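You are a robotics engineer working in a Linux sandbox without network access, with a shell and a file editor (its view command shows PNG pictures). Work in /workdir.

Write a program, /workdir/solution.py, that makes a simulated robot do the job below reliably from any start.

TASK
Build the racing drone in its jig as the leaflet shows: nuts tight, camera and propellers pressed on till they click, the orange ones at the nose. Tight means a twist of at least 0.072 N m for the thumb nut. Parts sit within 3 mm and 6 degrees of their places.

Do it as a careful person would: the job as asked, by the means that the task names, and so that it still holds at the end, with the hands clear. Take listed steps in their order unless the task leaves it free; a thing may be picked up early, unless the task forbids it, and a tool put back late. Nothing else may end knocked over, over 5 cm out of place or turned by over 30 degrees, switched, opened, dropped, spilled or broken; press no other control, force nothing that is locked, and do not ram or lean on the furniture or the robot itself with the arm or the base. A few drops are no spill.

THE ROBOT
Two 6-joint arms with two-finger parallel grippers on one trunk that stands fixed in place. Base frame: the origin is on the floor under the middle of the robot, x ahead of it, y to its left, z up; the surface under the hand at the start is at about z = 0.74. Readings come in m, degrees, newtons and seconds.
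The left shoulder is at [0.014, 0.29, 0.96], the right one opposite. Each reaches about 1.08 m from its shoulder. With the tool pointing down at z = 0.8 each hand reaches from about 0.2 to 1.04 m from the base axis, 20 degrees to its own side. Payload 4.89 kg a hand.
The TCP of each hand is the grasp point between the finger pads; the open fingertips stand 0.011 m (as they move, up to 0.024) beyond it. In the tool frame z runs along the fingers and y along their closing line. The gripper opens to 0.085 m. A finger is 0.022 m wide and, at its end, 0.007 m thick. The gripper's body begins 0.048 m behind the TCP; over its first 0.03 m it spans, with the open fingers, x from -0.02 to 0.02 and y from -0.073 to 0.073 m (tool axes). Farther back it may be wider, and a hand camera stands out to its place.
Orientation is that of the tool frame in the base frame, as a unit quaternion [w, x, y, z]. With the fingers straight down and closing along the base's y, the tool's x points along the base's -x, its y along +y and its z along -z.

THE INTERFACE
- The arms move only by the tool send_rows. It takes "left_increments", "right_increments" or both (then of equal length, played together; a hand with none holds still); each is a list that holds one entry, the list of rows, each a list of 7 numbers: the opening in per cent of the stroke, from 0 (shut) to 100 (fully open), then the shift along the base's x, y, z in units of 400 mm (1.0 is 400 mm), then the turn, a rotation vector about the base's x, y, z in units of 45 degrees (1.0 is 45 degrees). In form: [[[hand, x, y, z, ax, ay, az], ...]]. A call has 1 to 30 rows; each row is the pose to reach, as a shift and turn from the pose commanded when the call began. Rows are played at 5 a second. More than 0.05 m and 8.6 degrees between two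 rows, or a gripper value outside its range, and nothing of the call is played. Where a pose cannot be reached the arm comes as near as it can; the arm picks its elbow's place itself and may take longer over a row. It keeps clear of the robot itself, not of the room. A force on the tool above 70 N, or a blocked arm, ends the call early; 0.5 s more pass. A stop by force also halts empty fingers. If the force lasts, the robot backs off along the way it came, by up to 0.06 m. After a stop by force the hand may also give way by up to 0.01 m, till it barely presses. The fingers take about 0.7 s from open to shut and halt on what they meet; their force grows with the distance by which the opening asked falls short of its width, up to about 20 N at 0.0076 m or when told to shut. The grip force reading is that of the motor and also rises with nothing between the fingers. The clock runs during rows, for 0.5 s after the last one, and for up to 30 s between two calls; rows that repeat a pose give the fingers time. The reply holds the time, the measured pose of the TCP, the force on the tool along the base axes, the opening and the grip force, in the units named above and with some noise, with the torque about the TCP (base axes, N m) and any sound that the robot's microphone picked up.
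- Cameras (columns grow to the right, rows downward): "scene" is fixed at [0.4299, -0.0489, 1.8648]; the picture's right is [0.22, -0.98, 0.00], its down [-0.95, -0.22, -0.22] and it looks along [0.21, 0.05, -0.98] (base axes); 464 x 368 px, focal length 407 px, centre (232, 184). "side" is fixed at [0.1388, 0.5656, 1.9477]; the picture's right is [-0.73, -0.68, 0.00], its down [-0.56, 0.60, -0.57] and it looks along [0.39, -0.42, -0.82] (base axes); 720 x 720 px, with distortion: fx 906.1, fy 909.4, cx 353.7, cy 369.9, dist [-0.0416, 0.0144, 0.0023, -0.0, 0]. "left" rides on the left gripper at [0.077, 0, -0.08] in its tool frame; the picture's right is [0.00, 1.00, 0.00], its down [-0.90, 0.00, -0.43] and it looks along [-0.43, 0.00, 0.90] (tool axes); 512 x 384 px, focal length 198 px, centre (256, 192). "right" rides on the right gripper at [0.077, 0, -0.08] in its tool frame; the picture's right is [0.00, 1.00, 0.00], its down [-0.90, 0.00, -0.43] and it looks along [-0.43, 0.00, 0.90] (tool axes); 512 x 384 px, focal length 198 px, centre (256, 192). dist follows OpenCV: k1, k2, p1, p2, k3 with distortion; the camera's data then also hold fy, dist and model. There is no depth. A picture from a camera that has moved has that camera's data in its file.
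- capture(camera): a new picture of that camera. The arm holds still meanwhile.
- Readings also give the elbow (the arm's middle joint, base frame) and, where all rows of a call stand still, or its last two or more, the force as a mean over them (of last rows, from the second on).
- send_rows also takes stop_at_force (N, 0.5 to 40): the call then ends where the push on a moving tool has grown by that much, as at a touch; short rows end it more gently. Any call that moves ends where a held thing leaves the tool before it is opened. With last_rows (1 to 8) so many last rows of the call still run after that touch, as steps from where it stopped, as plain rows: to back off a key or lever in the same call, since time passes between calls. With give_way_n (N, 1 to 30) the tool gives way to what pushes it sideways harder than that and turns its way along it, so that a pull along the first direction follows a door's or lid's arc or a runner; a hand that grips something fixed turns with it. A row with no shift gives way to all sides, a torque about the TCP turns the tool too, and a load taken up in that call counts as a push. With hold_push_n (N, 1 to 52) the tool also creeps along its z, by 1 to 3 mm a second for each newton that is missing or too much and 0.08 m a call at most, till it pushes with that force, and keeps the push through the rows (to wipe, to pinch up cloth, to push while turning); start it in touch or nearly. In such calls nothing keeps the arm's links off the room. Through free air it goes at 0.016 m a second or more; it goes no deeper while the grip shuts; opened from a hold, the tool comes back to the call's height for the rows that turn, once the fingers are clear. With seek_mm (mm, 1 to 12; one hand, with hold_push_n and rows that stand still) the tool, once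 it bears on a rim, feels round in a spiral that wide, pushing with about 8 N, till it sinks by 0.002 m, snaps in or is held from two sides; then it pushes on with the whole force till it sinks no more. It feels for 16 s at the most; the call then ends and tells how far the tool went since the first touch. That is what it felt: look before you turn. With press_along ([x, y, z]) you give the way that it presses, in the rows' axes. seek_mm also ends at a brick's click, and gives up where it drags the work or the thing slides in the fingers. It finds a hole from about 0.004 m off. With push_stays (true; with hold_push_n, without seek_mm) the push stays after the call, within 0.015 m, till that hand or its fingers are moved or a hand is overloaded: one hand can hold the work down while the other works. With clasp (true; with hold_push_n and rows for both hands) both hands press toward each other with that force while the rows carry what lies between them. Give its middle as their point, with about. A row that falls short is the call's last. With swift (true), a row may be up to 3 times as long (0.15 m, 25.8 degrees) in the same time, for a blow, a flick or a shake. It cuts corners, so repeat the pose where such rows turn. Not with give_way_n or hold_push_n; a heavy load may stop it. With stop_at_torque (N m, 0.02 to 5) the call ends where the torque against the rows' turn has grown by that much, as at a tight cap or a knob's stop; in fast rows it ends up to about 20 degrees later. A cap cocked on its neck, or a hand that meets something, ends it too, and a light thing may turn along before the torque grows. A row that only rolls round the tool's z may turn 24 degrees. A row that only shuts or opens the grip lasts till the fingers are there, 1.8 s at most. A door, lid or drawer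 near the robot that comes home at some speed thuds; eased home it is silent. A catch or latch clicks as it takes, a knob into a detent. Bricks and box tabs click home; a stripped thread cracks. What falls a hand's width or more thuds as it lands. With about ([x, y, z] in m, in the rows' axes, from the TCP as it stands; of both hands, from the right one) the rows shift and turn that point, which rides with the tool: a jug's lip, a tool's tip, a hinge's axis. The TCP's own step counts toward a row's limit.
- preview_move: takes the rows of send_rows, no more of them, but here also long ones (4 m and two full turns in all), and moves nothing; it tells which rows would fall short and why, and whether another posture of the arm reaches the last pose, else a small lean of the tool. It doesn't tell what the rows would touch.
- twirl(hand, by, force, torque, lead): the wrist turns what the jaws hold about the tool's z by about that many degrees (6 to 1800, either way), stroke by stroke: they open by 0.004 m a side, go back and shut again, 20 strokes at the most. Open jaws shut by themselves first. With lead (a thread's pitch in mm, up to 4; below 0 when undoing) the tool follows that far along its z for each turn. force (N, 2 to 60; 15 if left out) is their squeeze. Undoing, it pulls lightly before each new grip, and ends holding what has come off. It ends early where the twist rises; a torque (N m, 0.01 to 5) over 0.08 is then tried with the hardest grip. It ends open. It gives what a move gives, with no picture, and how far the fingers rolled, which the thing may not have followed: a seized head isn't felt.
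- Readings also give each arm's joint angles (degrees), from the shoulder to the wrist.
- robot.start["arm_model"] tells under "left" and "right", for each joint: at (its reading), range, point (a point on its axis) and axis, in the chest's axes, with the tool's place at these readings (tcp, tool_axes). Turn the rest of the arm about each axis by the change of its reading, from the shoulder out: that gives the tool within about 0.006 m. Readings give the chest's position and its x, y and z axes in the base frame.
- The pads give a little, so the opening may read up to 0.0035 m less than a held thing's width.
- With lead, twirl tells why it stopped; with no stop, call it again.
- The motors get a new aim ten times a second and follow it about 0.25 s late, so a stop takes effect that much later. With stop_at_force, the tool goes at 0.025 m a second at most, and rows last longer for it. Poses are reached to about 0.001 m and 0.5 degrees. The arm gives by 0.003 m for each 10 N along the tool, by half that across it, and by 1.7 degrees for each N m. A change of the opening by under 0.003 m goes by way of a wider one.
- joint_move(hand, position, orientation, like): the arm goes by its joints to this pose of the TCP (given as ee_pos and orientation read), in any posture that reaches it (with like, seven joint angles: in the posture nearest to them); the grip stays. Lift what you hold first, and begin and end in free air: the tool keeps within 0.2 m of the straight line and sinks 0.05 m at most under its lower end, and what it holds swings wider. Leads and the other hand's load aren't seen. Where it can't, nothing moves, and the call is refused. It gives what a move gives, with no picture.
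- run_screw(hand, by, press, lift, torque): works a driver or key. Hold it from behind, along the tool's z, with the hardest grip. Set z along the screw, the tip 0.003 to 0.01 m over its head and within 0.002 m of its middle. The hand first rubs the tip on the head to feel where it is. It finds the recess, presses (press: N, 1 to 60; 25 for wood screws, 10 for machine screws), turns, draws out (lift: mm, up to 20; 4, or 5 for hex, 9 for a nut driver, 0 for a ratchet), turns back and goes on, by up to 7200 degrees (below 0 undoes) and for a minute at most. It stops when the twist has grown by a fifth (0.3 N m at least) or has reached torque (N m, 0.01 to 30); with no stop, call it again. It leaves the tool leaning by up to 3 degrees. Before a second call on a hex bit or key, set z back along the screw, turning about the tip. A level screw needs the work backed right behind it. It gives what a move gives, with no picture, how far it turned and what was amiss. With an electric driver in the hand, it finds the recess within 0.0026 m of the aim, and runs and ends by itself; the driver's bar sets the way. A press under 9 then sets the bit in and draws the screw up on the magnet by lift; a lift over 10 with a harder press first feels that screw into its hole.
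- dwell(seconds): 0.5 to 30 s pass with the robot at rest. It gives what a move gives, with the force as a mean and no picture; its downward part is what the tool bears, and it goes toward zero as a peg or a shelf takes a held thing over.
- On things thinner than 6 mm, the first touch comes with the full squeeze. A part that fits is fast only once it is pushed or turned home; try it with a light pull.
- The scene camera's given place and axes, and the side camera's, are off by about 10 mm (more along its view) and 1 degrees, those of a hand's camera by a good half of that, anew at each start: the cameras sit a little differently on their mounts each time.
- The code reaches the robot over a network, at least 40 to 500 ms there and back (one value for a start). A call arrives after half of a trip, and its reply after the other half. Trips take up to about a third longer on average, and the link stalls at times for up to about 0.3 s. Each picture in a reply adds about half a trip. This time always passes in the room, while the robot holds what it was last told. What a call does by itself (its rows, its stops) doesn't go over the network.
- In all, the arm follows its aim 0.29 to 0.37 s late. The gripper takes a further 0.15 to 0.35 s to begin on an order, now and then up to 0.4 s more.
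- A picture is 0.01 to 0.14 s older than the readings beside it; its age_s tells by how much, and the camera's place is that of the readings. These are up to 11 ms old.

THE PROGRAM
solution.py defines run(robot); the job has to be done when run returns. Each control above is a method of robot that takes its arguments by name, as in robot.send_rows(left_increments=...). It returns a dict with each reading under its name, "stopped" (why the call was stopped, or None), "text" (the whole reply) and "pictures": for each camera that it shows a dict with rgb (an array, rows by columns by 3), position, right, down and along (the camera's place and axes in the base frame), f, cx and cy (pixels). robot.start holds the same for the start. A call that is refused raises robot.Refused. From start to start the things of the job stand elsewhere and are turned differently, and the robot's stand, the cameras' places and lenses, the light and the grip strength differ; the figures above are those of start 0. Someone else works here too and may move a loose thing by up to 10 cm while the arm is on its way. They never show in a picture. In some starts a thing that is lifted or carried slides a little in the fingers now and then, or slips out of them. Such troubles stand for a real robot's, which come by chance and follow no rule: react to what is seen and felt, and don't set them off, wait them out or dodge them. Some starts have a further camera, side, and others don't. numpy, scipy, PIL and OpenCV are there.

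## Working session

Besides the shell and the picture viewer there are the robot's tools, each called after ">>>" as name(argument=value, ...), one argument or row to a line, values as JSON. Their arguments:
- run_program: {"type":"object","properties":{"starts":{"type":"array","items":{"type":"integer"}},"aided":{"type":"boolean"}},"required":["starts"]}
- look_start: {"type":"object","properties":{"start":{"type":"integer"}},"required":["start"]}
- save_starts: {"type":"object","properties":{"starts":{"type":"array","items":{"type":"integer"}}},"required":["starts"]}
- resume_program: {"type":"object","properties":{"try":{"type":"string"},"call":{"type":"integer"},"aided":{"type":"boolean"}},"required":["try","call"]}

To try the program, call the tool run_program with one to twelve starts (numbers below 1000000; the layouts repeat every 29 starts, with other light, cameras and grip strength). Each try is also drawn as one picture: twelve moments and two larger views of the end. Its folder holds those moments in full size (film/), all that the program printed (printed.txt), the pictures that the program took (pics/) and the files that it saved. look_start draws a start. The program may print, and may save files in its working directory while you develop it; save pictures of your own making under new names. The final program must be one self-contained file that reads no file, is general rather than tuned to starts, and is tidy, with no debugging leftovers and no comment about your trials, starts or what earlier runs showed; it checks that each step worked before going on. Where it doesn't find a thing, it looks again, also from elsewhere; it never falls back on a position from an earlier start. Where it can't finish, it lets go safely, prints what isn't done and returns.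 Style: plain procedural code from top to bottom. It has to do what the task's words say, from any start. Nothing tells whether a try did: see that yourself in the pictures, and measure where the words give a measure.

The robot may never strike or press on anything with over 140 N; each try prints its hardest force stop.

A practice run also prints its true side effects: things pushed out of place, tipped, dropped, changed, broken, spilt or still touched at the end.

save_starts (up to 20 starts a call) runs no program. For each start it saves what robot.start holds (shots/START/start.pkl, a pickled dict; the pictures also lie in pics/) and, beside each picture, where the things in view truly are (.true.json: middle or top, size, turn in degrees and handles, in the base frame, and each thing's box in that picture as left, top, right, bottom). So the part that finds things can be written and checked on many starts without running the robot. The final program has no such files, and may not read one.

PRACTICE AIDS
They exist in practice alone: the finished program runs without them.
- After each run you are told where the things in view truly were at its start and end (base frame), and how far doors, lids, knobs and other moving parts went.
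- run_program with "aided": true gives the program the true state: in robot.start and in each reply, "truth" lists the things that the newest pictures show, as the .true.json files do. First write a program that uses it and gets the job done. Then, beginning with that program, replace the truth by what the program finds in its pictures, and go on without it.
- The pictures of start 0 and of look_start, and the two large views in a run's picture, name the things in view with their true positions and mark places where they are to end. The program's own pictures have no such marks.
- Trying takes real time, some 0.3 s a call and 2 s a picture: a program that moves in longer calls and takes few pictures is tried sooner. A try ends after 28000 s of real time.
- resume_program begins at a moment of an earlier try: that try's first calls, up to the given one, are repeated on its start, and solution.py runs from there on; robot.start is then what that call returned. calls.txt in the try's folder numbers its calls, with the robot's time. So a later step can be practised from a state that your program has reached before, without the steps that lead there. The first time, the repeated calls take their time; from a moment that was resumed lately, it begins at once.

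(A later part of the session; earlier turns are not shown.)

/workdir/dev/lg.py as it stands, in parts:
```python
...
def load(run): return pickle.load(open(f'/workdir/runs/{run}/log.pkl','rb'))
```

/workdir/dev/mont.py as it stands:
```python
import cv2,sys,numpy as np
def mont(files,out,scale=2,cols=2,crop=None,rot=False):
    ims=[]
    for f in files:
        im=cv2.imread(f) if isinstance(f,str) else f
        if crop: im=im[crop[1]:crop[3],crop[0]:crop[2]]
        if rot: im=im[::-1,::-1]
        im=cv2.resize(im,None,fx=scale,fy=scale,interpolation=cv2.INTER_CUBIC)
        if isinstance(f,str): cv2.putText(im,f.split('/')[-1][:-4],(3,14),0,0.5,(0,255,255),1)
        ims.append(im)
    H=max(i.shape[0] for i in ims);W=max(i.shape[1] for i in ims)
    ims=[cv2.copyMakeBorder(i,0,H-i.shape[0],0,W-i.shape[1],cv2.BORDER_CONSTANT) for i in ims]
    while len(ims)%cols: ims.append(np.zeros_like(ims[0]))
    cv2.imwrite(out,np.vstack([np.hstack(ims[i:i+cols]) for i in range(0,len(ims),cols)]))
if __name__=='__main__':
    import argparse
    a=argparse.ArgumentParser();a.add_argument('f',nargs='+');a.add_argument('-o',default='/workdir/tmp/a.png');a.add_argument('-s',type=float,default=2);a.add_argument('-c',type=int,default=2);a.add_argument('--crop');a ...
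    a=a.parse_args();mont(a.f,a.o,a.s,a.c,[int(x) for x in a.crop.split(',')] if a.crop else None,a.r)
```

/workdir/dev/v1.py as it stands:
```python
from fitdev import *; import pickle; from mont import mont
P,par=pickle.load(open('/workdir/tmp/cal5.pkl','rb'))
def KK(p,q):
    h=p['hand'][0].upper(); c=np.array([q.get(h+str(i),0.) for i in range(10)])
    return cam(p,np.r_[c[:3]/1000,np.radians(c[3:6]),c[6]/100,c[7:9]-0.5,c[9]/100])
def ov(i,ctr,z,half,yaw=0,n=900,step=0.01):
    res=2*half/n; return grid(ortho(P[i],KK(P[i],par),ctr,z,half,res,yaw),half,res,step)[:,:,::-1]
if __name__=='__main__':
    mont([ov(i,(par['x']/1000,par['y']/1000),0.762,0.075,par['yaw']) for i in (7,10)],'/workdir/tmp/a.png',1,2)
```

>>> resume_program(
  try="008_start0",
  call=67,
  aided=true,
)

```text
start 0: the program ran to its end; ended at 192 s after 49 calls; force stops 0; side effects: none; picture: runs/009_start0/film.png
truly, at the start (base frame, m): motor arm middle [0.512, 0.198, 0.757], turned -40.0 degrees; motor arm middle [0.931, 0.011, 0.757], turned 73.0 degrees; motor arm middle [0.541, 0.053, 0.757], turned 119.0 degrees; motor arm middle [0.83, 0.197, 0.757], turned -99.0 degrees; speed controller middle [0.595, 0.331, 0.744], turned -158.0 degrees; flight controller middle [0.749, 0.29, 0.744], turned -82.0 degrees; standoff middle [0.755, -0.493, 0.755], turned 158.0 degrees; standoff middle [0.916, -0.085, 0.755], turned 137.0 degrees; standoff middle [0.759, -0.407, 0.755], turned -163.0 degrees; standoff middle [0.631, -0.269, 0.755], turned 124.0 degrees; top plate middle [0.642, -0.458, 0.745], turned 137.0 degrees; push-on propeller middle [0.599, -0.194, 0.748], turned -166.0 degrees; push-on propeller middle [0.788, -0.232, 0.748], turned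 -87.0 degrees; push-on propeller middle [0.728, -0.237, 0.748], turned -102.0 degrees; push-on propeller middle [0.834, -0.252, 0.748], turned -88.0 degrees; thumb nut middle [0.971, -0.272, 0.745], turned 157.0 degrees
truly, at the end (base frame, m): motor arm middle [0.822, -0.085, 0.782], turned -45.0 degrees; motor arm middle [0.938, 0.01, 0.757], turned 74.0 degrees; motor arm middle [0.712, 0.025, 0.782], turned 135.0 degrees; motor arm middle [0.713, -0.085, 0.782], turned -135.0 degrees; speed controller middle [0.605, 0.32, 0.744], turned -158.0 degrees; flight controller middle [0.749, 0.29, 0.744], turned -82.0 degrees; standoff middle [0.755, -0.493, 0.755], turned 158.0 degrees; standoff middle [0.916, -0.085, 0.755], turned 137.0 degrees; standoff middle [0.759, -0.407, 0.755], turned -163.0 degrees; standoff middle [0.631, -0.269, 0.755], turned 124.0 degrees; top plate middle [0.642, -0.458, 0.745], turned 137.0 degrees; push-on propeller middle [0.599, -0.194, 0.748], turned -166.0 degrees; push-on propeller middle [0.788, -0.232, 0.748], turned -87.0 degrees; push-on propeller middle [0.728, -0.237, 0.748], turned -102.0 degrees; push-on propeller middle [0.834, -0.252, 0.748], turned -88.0 degrees; thumb nut middle [0.971, -0.272, 0.745], turned 157.0 degrees
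real 81 cpu 1 #47 t=188.7 leaflet: at [1034.2    7.6  957.9] err [0. 0. 0.] [ 0. -0.  0.] F [-1.1  0.8 -0.4] M [0.04, 0.01, 0.03] gap 59.8 0.0 left hand out of reach, approached as far as the arm can: row 1 (row 1: joint 3 at its end (1 is at the shoulder); short by 0.038 m and 0.0 degrees)
```

```bash
cd /workdir; cat runs/009_start0/out.txt | cut -c1-230; ls runs/009_start0/pics/*.png; python3 dev/mont.py $(ls runs/009_start0/pics/*left.png | tail -15|head -9) -s 1.3 -c 3 -o tmp/a.png;  python3 dev/mont.py $(ls runs/009_start0/pics/*left.png | tail -7) -s 1.3 -c 3 -r -o tmp/b.png
```

```text
#5 t=128.9 settle1: at [927.1  19.  767.9] err [ 0.45 -0.17  3.18] [ 0.25 -0.21 -0.03] F [-0.5  0.9  6.9] M [0.11, 0.09, 0.03] gap 30.4 0.3
#7 t=131.5 gripped: at [927.4  18.8 769.1] err [ 0.75 -0.37  4.38] [ 0.3  -0.46 -0.01] F [-0.6 -0.1  6.8] M [0.08, -0.02, -0.01] gap 0.1 14.9
#8 t=133.1 lifted: at [926.6  18.3 828.2] err [-0.05 -0.87 -0.41] [ 0.19 -0.12 -0.04] F [-0.3  0.2  0.3] M [0.01, 0.02, 0.03] gap 0.1 14.9
#16 t=144.2 settle3: at [779.5 179.7 780.3] err [ 0.27 -0.02 -0.3 ] [-0.09 -0.07  0.17] F [-0.1  0.   0.3] M [0.01, 0.04, -0.02] gap 0.1 14.5
#18 t=147.2 down: at [779.3 179.6 763.8] err [0. 0. 0.] [-0.  0.  0.] F [ 0.4 -0.4  0.2] M [-0.02, -0.01, 0.02] gap 0.1 14.7 stopped in row 9 (left hand): the force on the tool changed by as much as was asked; the commanded pose n
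above seat -1.8456264653802918 side [-0.7 -0.4]
#20 t=149.7 open: at [779.3 179.6 763.8] err [0. 0. 0.] [-0.  0.  0.] F [-0.1  0.3  1. ] M [0.01, 0.02, -0.02] gap 29.7 0.1
#21 t=151.5 up: at [780.2 179.9 858.3] err [0.9  0.3  0.15] [-0. -0.  0.] F [ 0.   0.  -0.1] M [0.0, -0.01, 0.04] gap 29.7 0.1
#27 t=164.0 settle1: at [591.2 340.6 763.8] err [-0.09  0.63  0.39] [ 0.03 -0.16  0.02] F [ 0.8  0.2 -0.2] M [0.06, 0.02, 0.01] gap 59.8 0.1
#29 t=166.8 gripped: at [591.2 340.6 763.9] err [-0.09  0.63  0.49] [ 0.03 -0.16  0.02] F [ 0.3  0.6 -0.7] M [0.0, -0.03, 0.02] gap 42.1 20.4
#30 t=168.6 lifted: at [591.6 340.7 859.7] err [ 0.31  0.73 -0.14] [ 0.03 -0.16  0.02] F [0.2 0.3 0.1] M [-0.02, 0.0, 0.01] gap 42.1 19.8
#35 t=179.2 camera: at [1042.6  241.6  829.4] err [0. 0. 0.] [0. 0. 0.] F [ 0.6 -0.9 -0.1] M [-0.02, -0.02, 0.01] gap 59.8 0.1 left hand out of reach, approached as far as the arm can: row 12 (row 12: joint 3 at its end (1 is at t
#37 t=180.5 camera: at [1042.5  243.7  830.1] err [0. 0. 0.] [ 0. -0.  0.] F [ 0.3  0.3 -0.3] M [-0.02, 0.01, 0.01] gap 59.8 0.1 left hand out of reach, approached as far as the arm can: row 1 (row 1: joint 3 at its end (1 is at t
#39 t=181.9 camera: at [1041.6  238.7  830. ] err [0. 0. 0.] [-0. -0.  0.] F [ 0.3 -0.2  0.3] M [-0.04, 0.03, -0.01] gap 59.8 0.1 left hand out of reach, approached as far as the arm can: row 2 (row 2: joint 3 at its end (1 is at 
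#41 t=184.5 leaflet: at [1032.    59.9  948. ] err [-1.3  -0.1  -0.61] [-0.16  0.1  -0.2 ] F [-0.1 -0.8  0.6] M [0.01, 0.03, 0.01] gap 59.8 0.0
#43 t=186.2 leaflet: at [1030.8    0.8  947.9] err [0. 0. 0.] [ 0. -0.  0.] F [0.1 0.2 0.4] M [0.0, 0.01, -0.01] gap 59.8 0.1 left hand out of reach, approached as far as the arm can: row 2 (row 2: joint 3 at its end (1 is at the 
#45 t=187.5 leaflet: at [1034.3    7.8  955.8] err [0. 0. 0.] [ 0. -0.  0.] F [0.5 1.  0. ] M [0.02, -0.02, 0.02] gap 59.8 0.1 left hand out of reach, approached as far as the arm can: row 1 (row 1: joint 3 at its end (1 is at the
#47 t=188.7 leaflet: at [1034.2    7.6  957.9] err [0. 0. 0.] [ 0. -0.  0.] F [-1.1  0.8 -0.4] M [0.04, 0.01, 0.03] gap 59.8 0.0 left hand out of reach, approached as far as the arm can: row 1 (row 1: joint 3 at its end (1 is at t
runs/009_start0/pics/086_left.png
runs/009_start0/pics/094_left.png
runs/009_start0/pics/097_left.png
runs/009_start0/pics/100_left.png
runs/009_start0/pics/107_left.png
runs/009_start0/pics/109_left.png
runs/009_start0/pics/112_left.png
runs/009_start0/pics/119_left.png
runs/009_start0/pics/123_left.png
runs/009_start0/pics/129_left.png
runs/009_start0/pics/131_left.png
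runs/009_start0/pics/133_left.png
runs/009_start0/pics/135_left.png
runs/009_start0/pics/138_left.png
runs/009_start0/pics/140_left.png
runs/009_start0/pics/142_left.png
```

View /workdir/tmp/a.png

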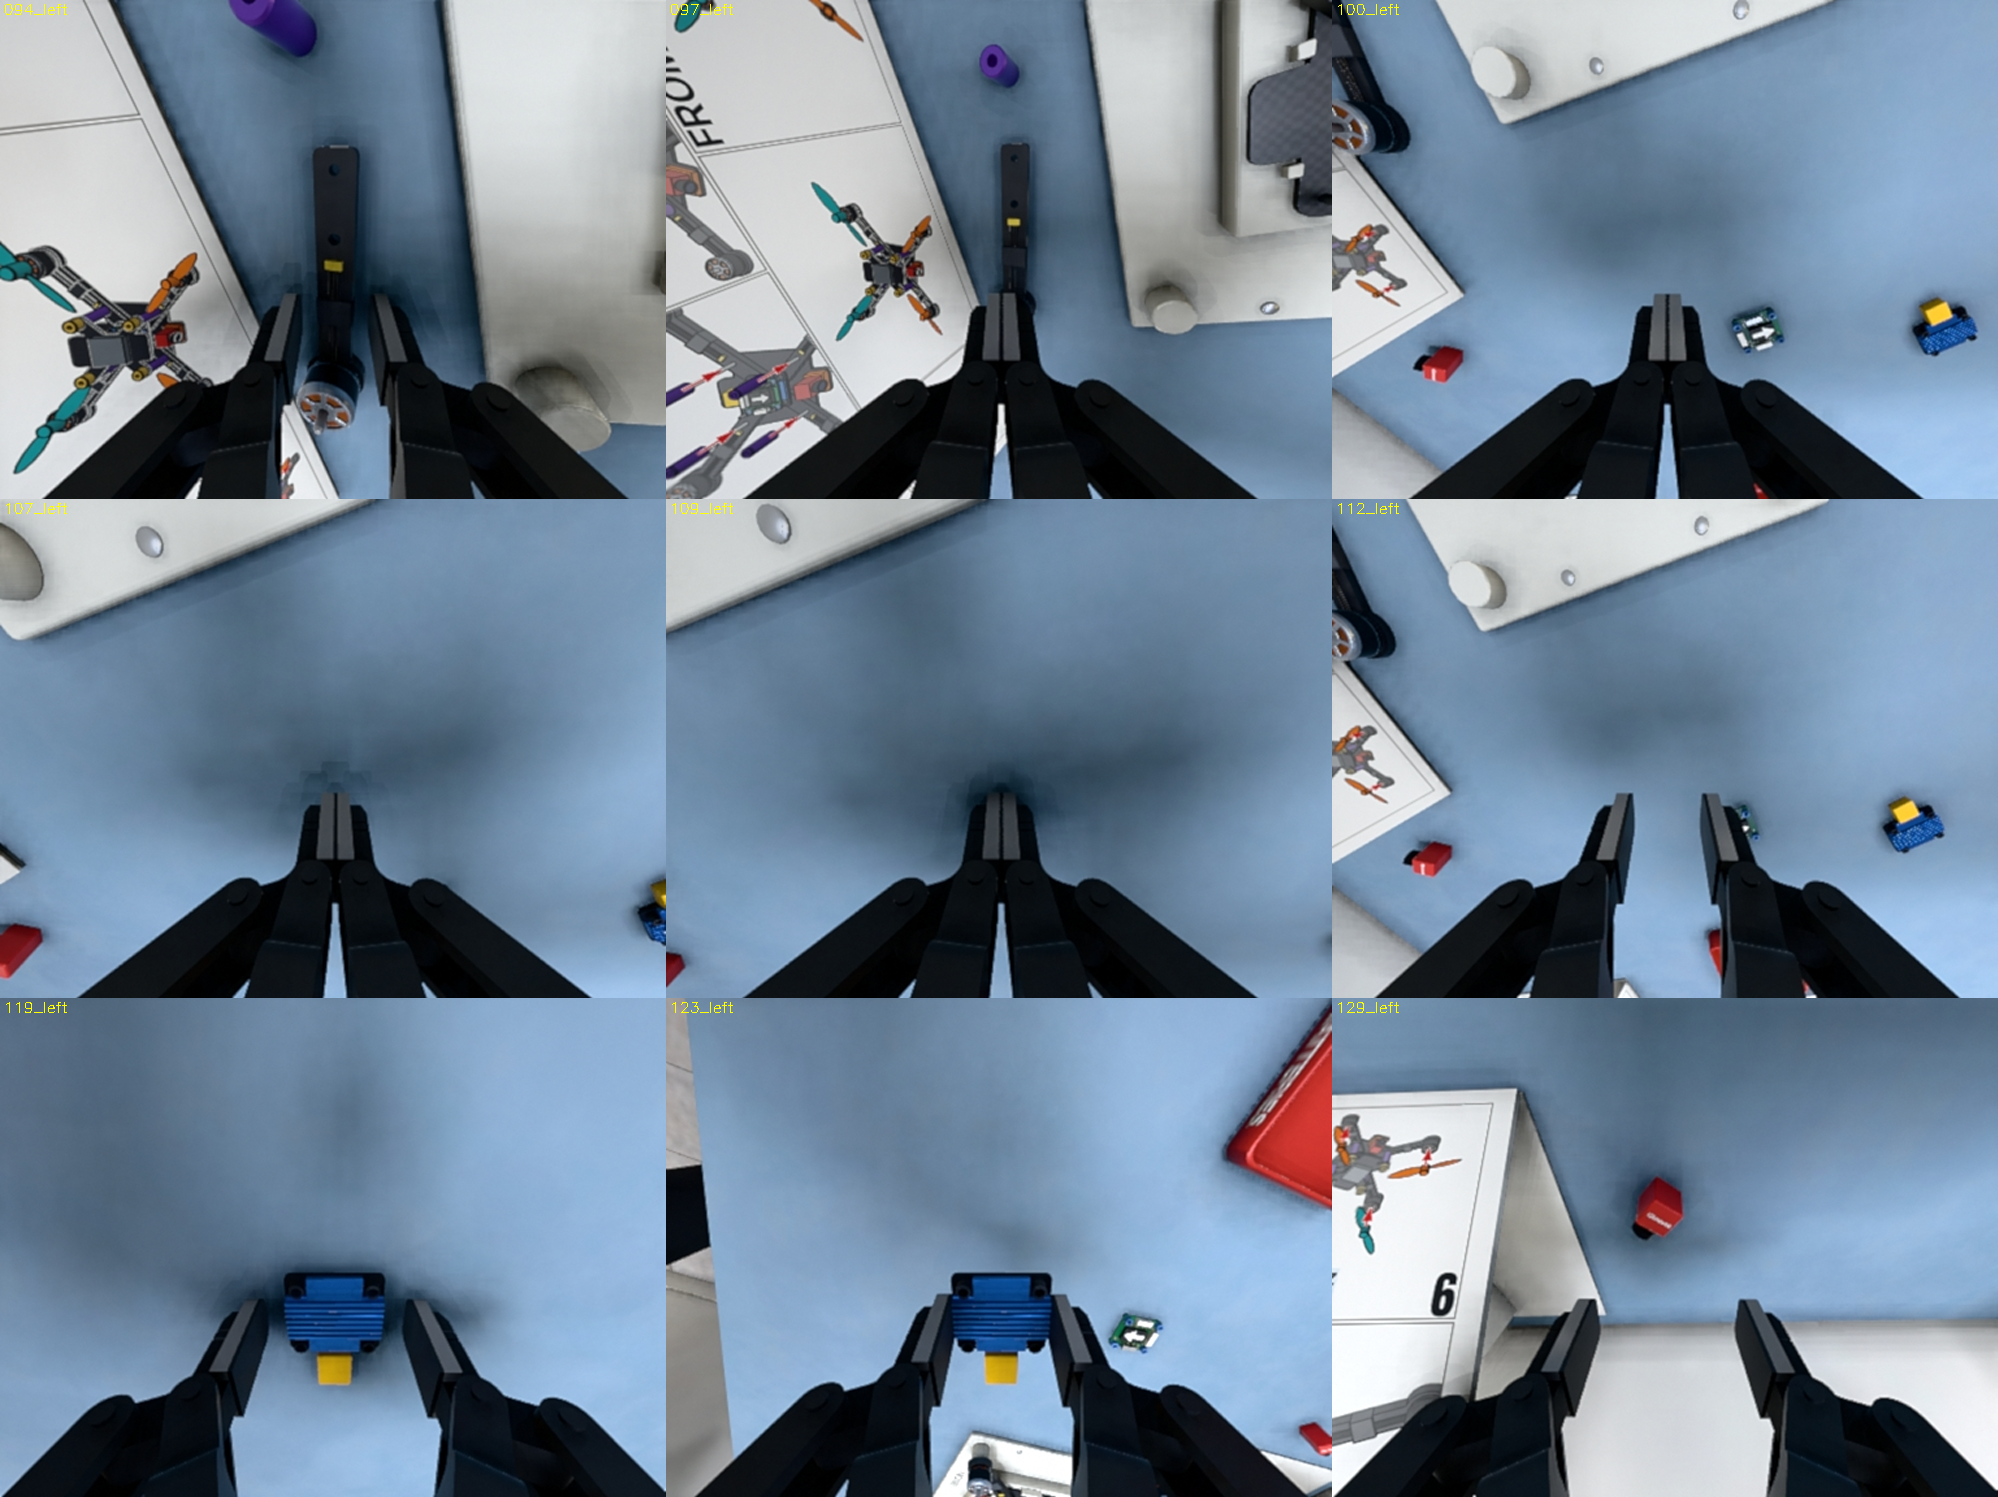

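```bash
cd /workdir; python3 dev/mont.py runs/009_start0/pics/135_left.png runs/009_start0/pics/138_left.png -s 2 -c 2 -r -o tmp/b.png; python3 dev/mont.py runs/009_start0/pics/129_left.png runs/009_start0/pics/131_left.png runs/009_start0/pics/133_left.png -s 7 -c 3 --crop 210,120,300,210 -o tmp/c.png; python3 - <<'EOF'
import cv2,numpy as np
a=cv2.imread('/workdir/tmp/b.png');b=cv2.imread('/workdir/tmp/c.png');b=cv2.copyMakeBorder(b,0,0,0,a.shape[1]-b.shape[1],0)
cv2.imwrite('/workdir/tmp/a.png',np.vstack([a,b]))
EOF
```

```text
(no output)
```

View /workdir/tmp/a.png

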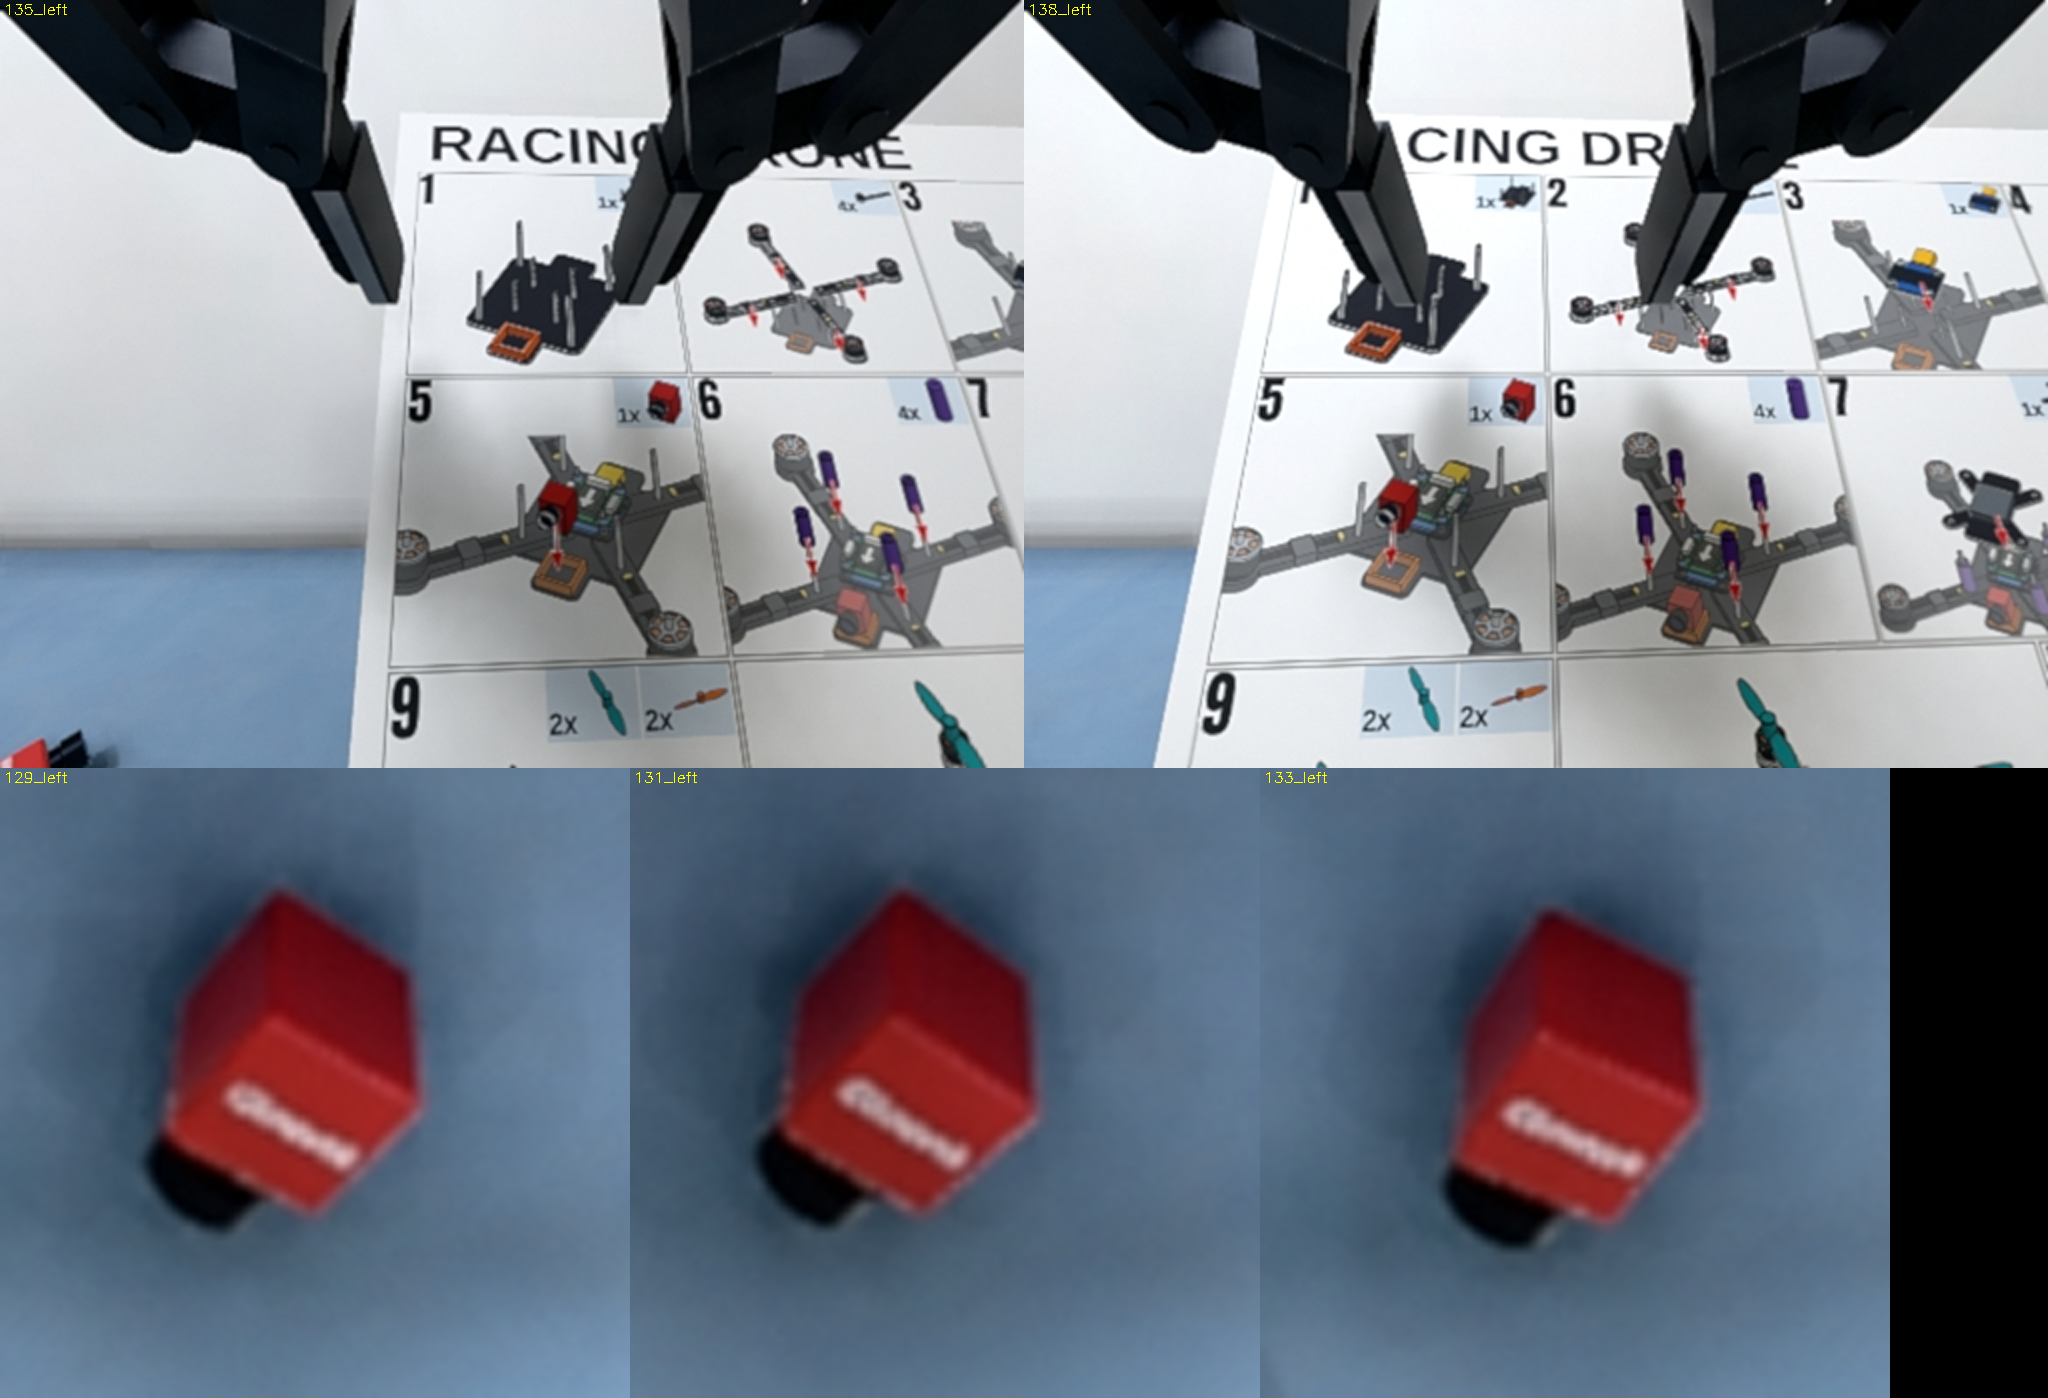

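```bash
cd /workdir; python3 - <<'EOF'
import sys,json,pickle,glob,cv2,numpy as np
np.set_printoptions(suppress=True,linewidth=200,precision=0)
S={}
tiles=[]
for s in range(40):
  for c in ('left','right'):
    im=cv2.imread(f'shots/{s}/pics/000_{c}.png')[:,:,::-1]
    hsv=cv2.cvtColor(im.astype(np.float32)/255,cv2.COLOR_RGB2HSV)
    m=(hsv[...,0]>185)&(hsv[...,0]<235)&(hsv[...,1]>0.1)&(hsv[...,1]<0.6)&(hsv[...,2]>0.25)
    t=np.median(im[m],0); S.setdefault('table',[]).append(np.r_[t,np.median(hsv[m],0)*[1,100,100],m.mean()*100])
    w=(hsv[...,1]<0.2)&(hsv[...,2]>0.7)&~m
    if w.sum()>500: S.setdefault('white',[]).append(np.r_[np.median(im[w],0),np.median(hsv[w],0)*[1,100,100],0])
    d=json.load(open(f'shots/{s}/pics/000_{c}.true.json')); d=d if isinstance(d,list) else d.get('things',d)
    for th in d:
        if 'box' not in th: continue
        l,tp,r,b=th['box']; 
        if l<2 or tp<2 or r>510 or b>205: continue
        p=im[tp:b+1,l:r+1].reshape(-1,3).astype(float); h=hsv[tp:b+1,l:r+1].reshape(-1,3)
        ch=p/(p.sum(1,keepdims=True)+30); dist=np.linalg.norm(ch-t/(t.sum()+30),axis=1)
        k=np.argsort(-dist)[:max(4,len(p)//8)]
        n=th['name']
        if 'prop' in n: n+=' o' if np.median(h[k,0])<100 else ' t'
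        S.setdefault(n,[]).append(np.r_[np.median(p[k],0),np.median(h[k],0)*[1,100,100],0])
for n,v in S.items():
    v=np.array(v); print(n,len(v)); print(np.percentile(v,[0,10,50,90,100],axis=0))
ims=[cv2.resize(cv2.imread(f'shots/{s}/pics/000_left.png'),None,fx=0.5,fy=0.5,interpolation=cv2.INTER_AREA) for s in range(36)]
cv2.imwrite('tmp/a.png',np.vstack([np.hstack(ims[i:i+6]) for i in range(0,36,6)]))
EOF
```

```text
table 80
[[ 85. 100. 115. 188.  11.  45.   6.]
 [ 92. 111. 122. 198.  18.  48.  42.]
 [112. 132. 146. 203.  24.  57.  54.]
 [136. 156. 174. 209.  31.  68.  63.]
 [152. 181. 201. 214.  35.  79.  71.]]
white 80
[[181. 176. 154.  28.   1.  71.   0.]
 [192. 186. 172.  35.   3.  76.   0.]
 [215. 209. 194.  46.   9.  85.   0.]
 [235. 228. 216. 100.  15.  93.   0.]
 [249. 252. 240. 233.  19.  99.   0.]]
motor arm 85
[[  0.   4.   9.  18.   5.   4.   0.]
 [ 10.  16.  17.  35.  17.   7.   0.]
 [ 29.  35.  37. 195.  32.  15.   0.]
 [ 74.  72.  66. 215.  57.  30.   0.]
 [156. 139. 146. 223. 100.  61.   0.]]
speed controller 32
[[  0.  30.  22.  47.  75.  26.   0.]
 [  0.  44.  35. 210.  81.  36.   0.]
 [  9.  62.  81. 212.  93.  50.   0.]
 [ 41. 107. 153. 214. 100.  77.   0.]
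 [232. 195. 221. 216. 100.  92.   0.]]
standoff 105
[[  8.   2.  46. 243.  43.  18.   0.]
 [ 19.   7.  59. 249.  63.  23.   0.]
 [ 36.  18.  80. 260.  78.  32.   0.]
 [ 78.  42. 116. 272.  89.  45.   0.]
 [140. 108. 188. 281. 100.  74.   0.]]
push-on propeller o 97
[[167.  86.   7.  22.  67.  65.   0.]
 [192. 104.  13.  26.  76.  75.   0.]
 [222. 120.  25.  28.  88.  87.   0.]
 [249. 138.  54.  30.  93.  98.   0.]
 [253. 156.  79.  31.  97.  99.   0.]]
top plate 31
[[  2.   5.   6.  22.   3.   3.   0.]
 [  7.  12.  15.  36.   7.   6.   0.]
 [ 23.  26.  25. 188.  19.  11.   0.]
 [ 53.  56.  57. 218.  57.  23.   0.]
 [ 95. 102. 110. 240.  62.  43.   0.]]
push-on propeller t 49
[[  6. 107. 108. 175.  79.  42.   0.]
 [  9. 130. 130. 178.  82.  52.   0.]
 [ 20. 152. 149. 181.  87.  60.   0.]
 [ 26. 177. 183. 184.  94.  72.   0.]
 [ 38. 183. 192. 187.  95.  75.   0.]]
thumb nut 19
[[ 56.  42.   0.  41.  66.  22.   0.]
 [ 75.  55.   3.  42.  70.  29.   0.]
 [146. 120.  29.  45.  78.  57.   0.]
 [198. 159.  54.  47.  96.  78.   0.]
 [216. 174.  68.  49. 100.  85.   0.]]
flight controller 24
[[  5.  14.   4.  74.   5.   5.   0.]
 [ 11.  25.  16.  88.  12.  10.   0.]
 [ 30.  53.  50. 136.  51.  23.   0.]
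 [ 89. 101.  99. 174.  73.  42.   0.]
 [214. 225. 224. 206. 100.  88.   0.]]
```

View /workdir/tmp/a.png

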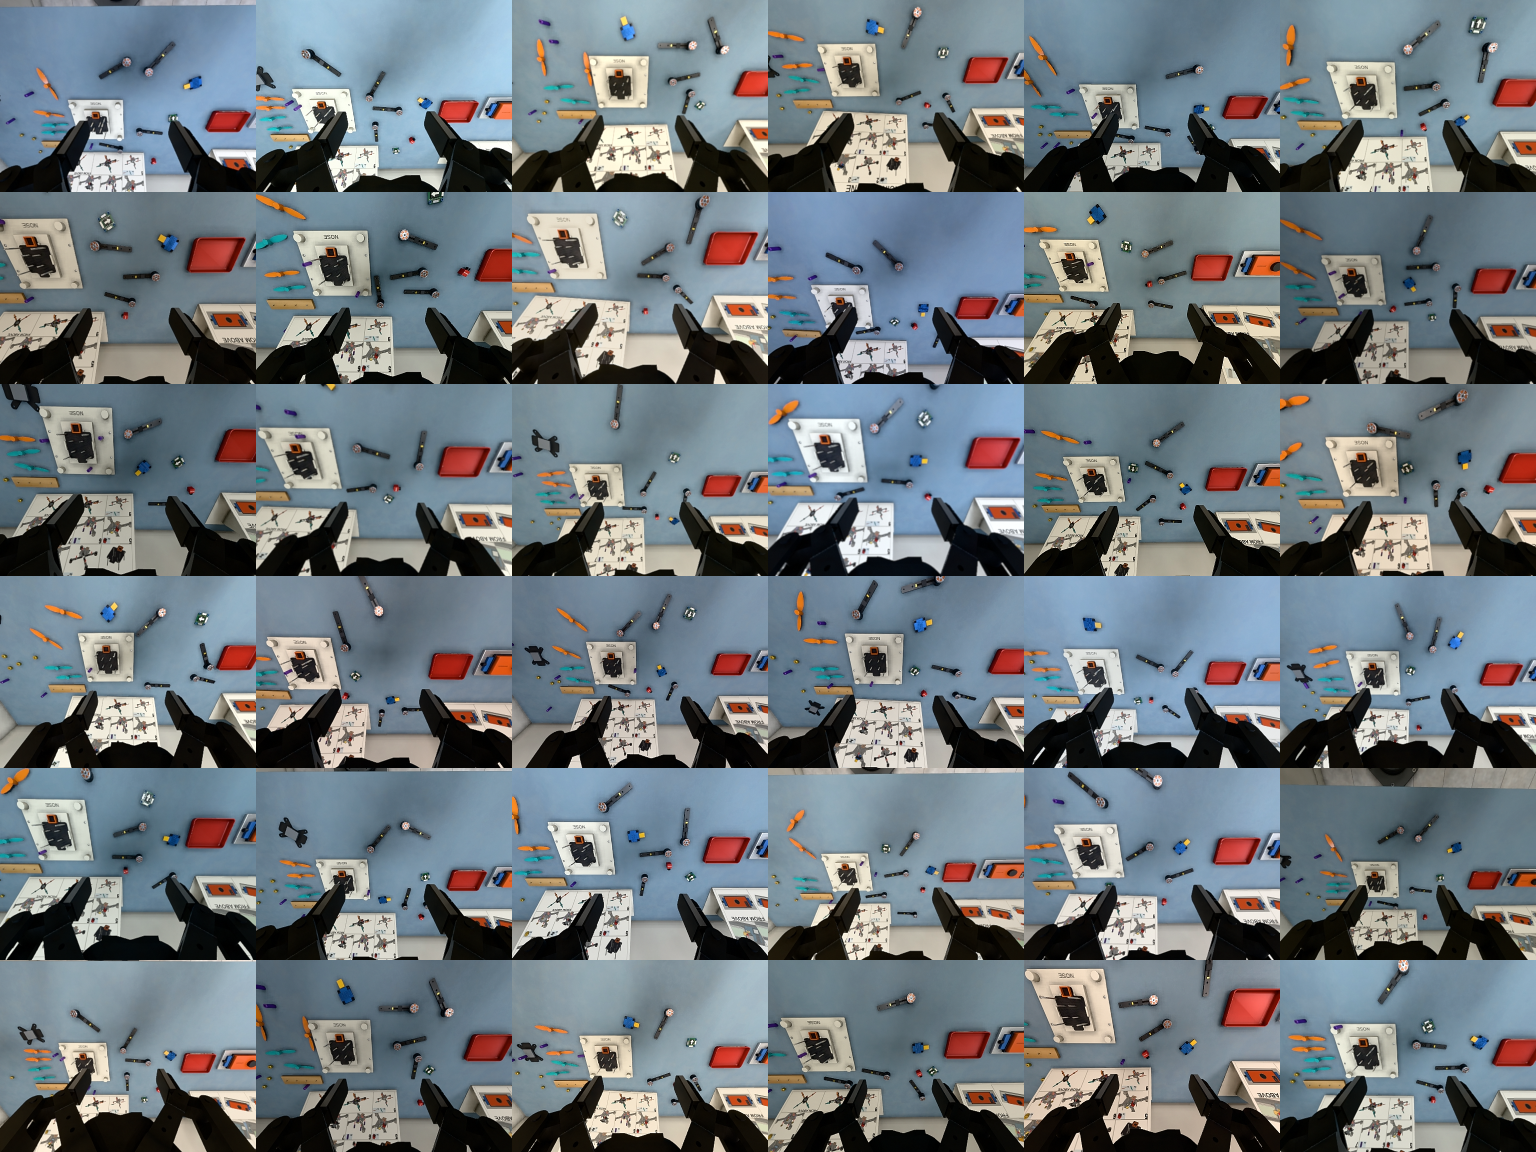

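```bash
cd /workdir/dev; cat > v4.py <<'EOF'
from v1 import *
def o(i,c,z,half,yaw,step=0.005): return ov(i,c,z,half,yaw,n=500,step=step)
ims=[o(i,(0.749,0.290),0.746,0.025,8) for i in (54,55,56,57)]
e=np.array([0.595,0.331])-0.010*np.array([np.cos(np.radians(-68)),np.sin(np.radians(-68))])
ims+=[o(i,e,0.746,0.045,-68) for i in (49,50,51,52)]
ims+=[o(i,(0.642,-0.458),0.743,0.055,137+90,0.01) for i in (29,30,31,32)]
mont(ims,'/workdir/tmp/a.png',1,4)
EOF
python3 v4.py
```

```text
(no output)
```

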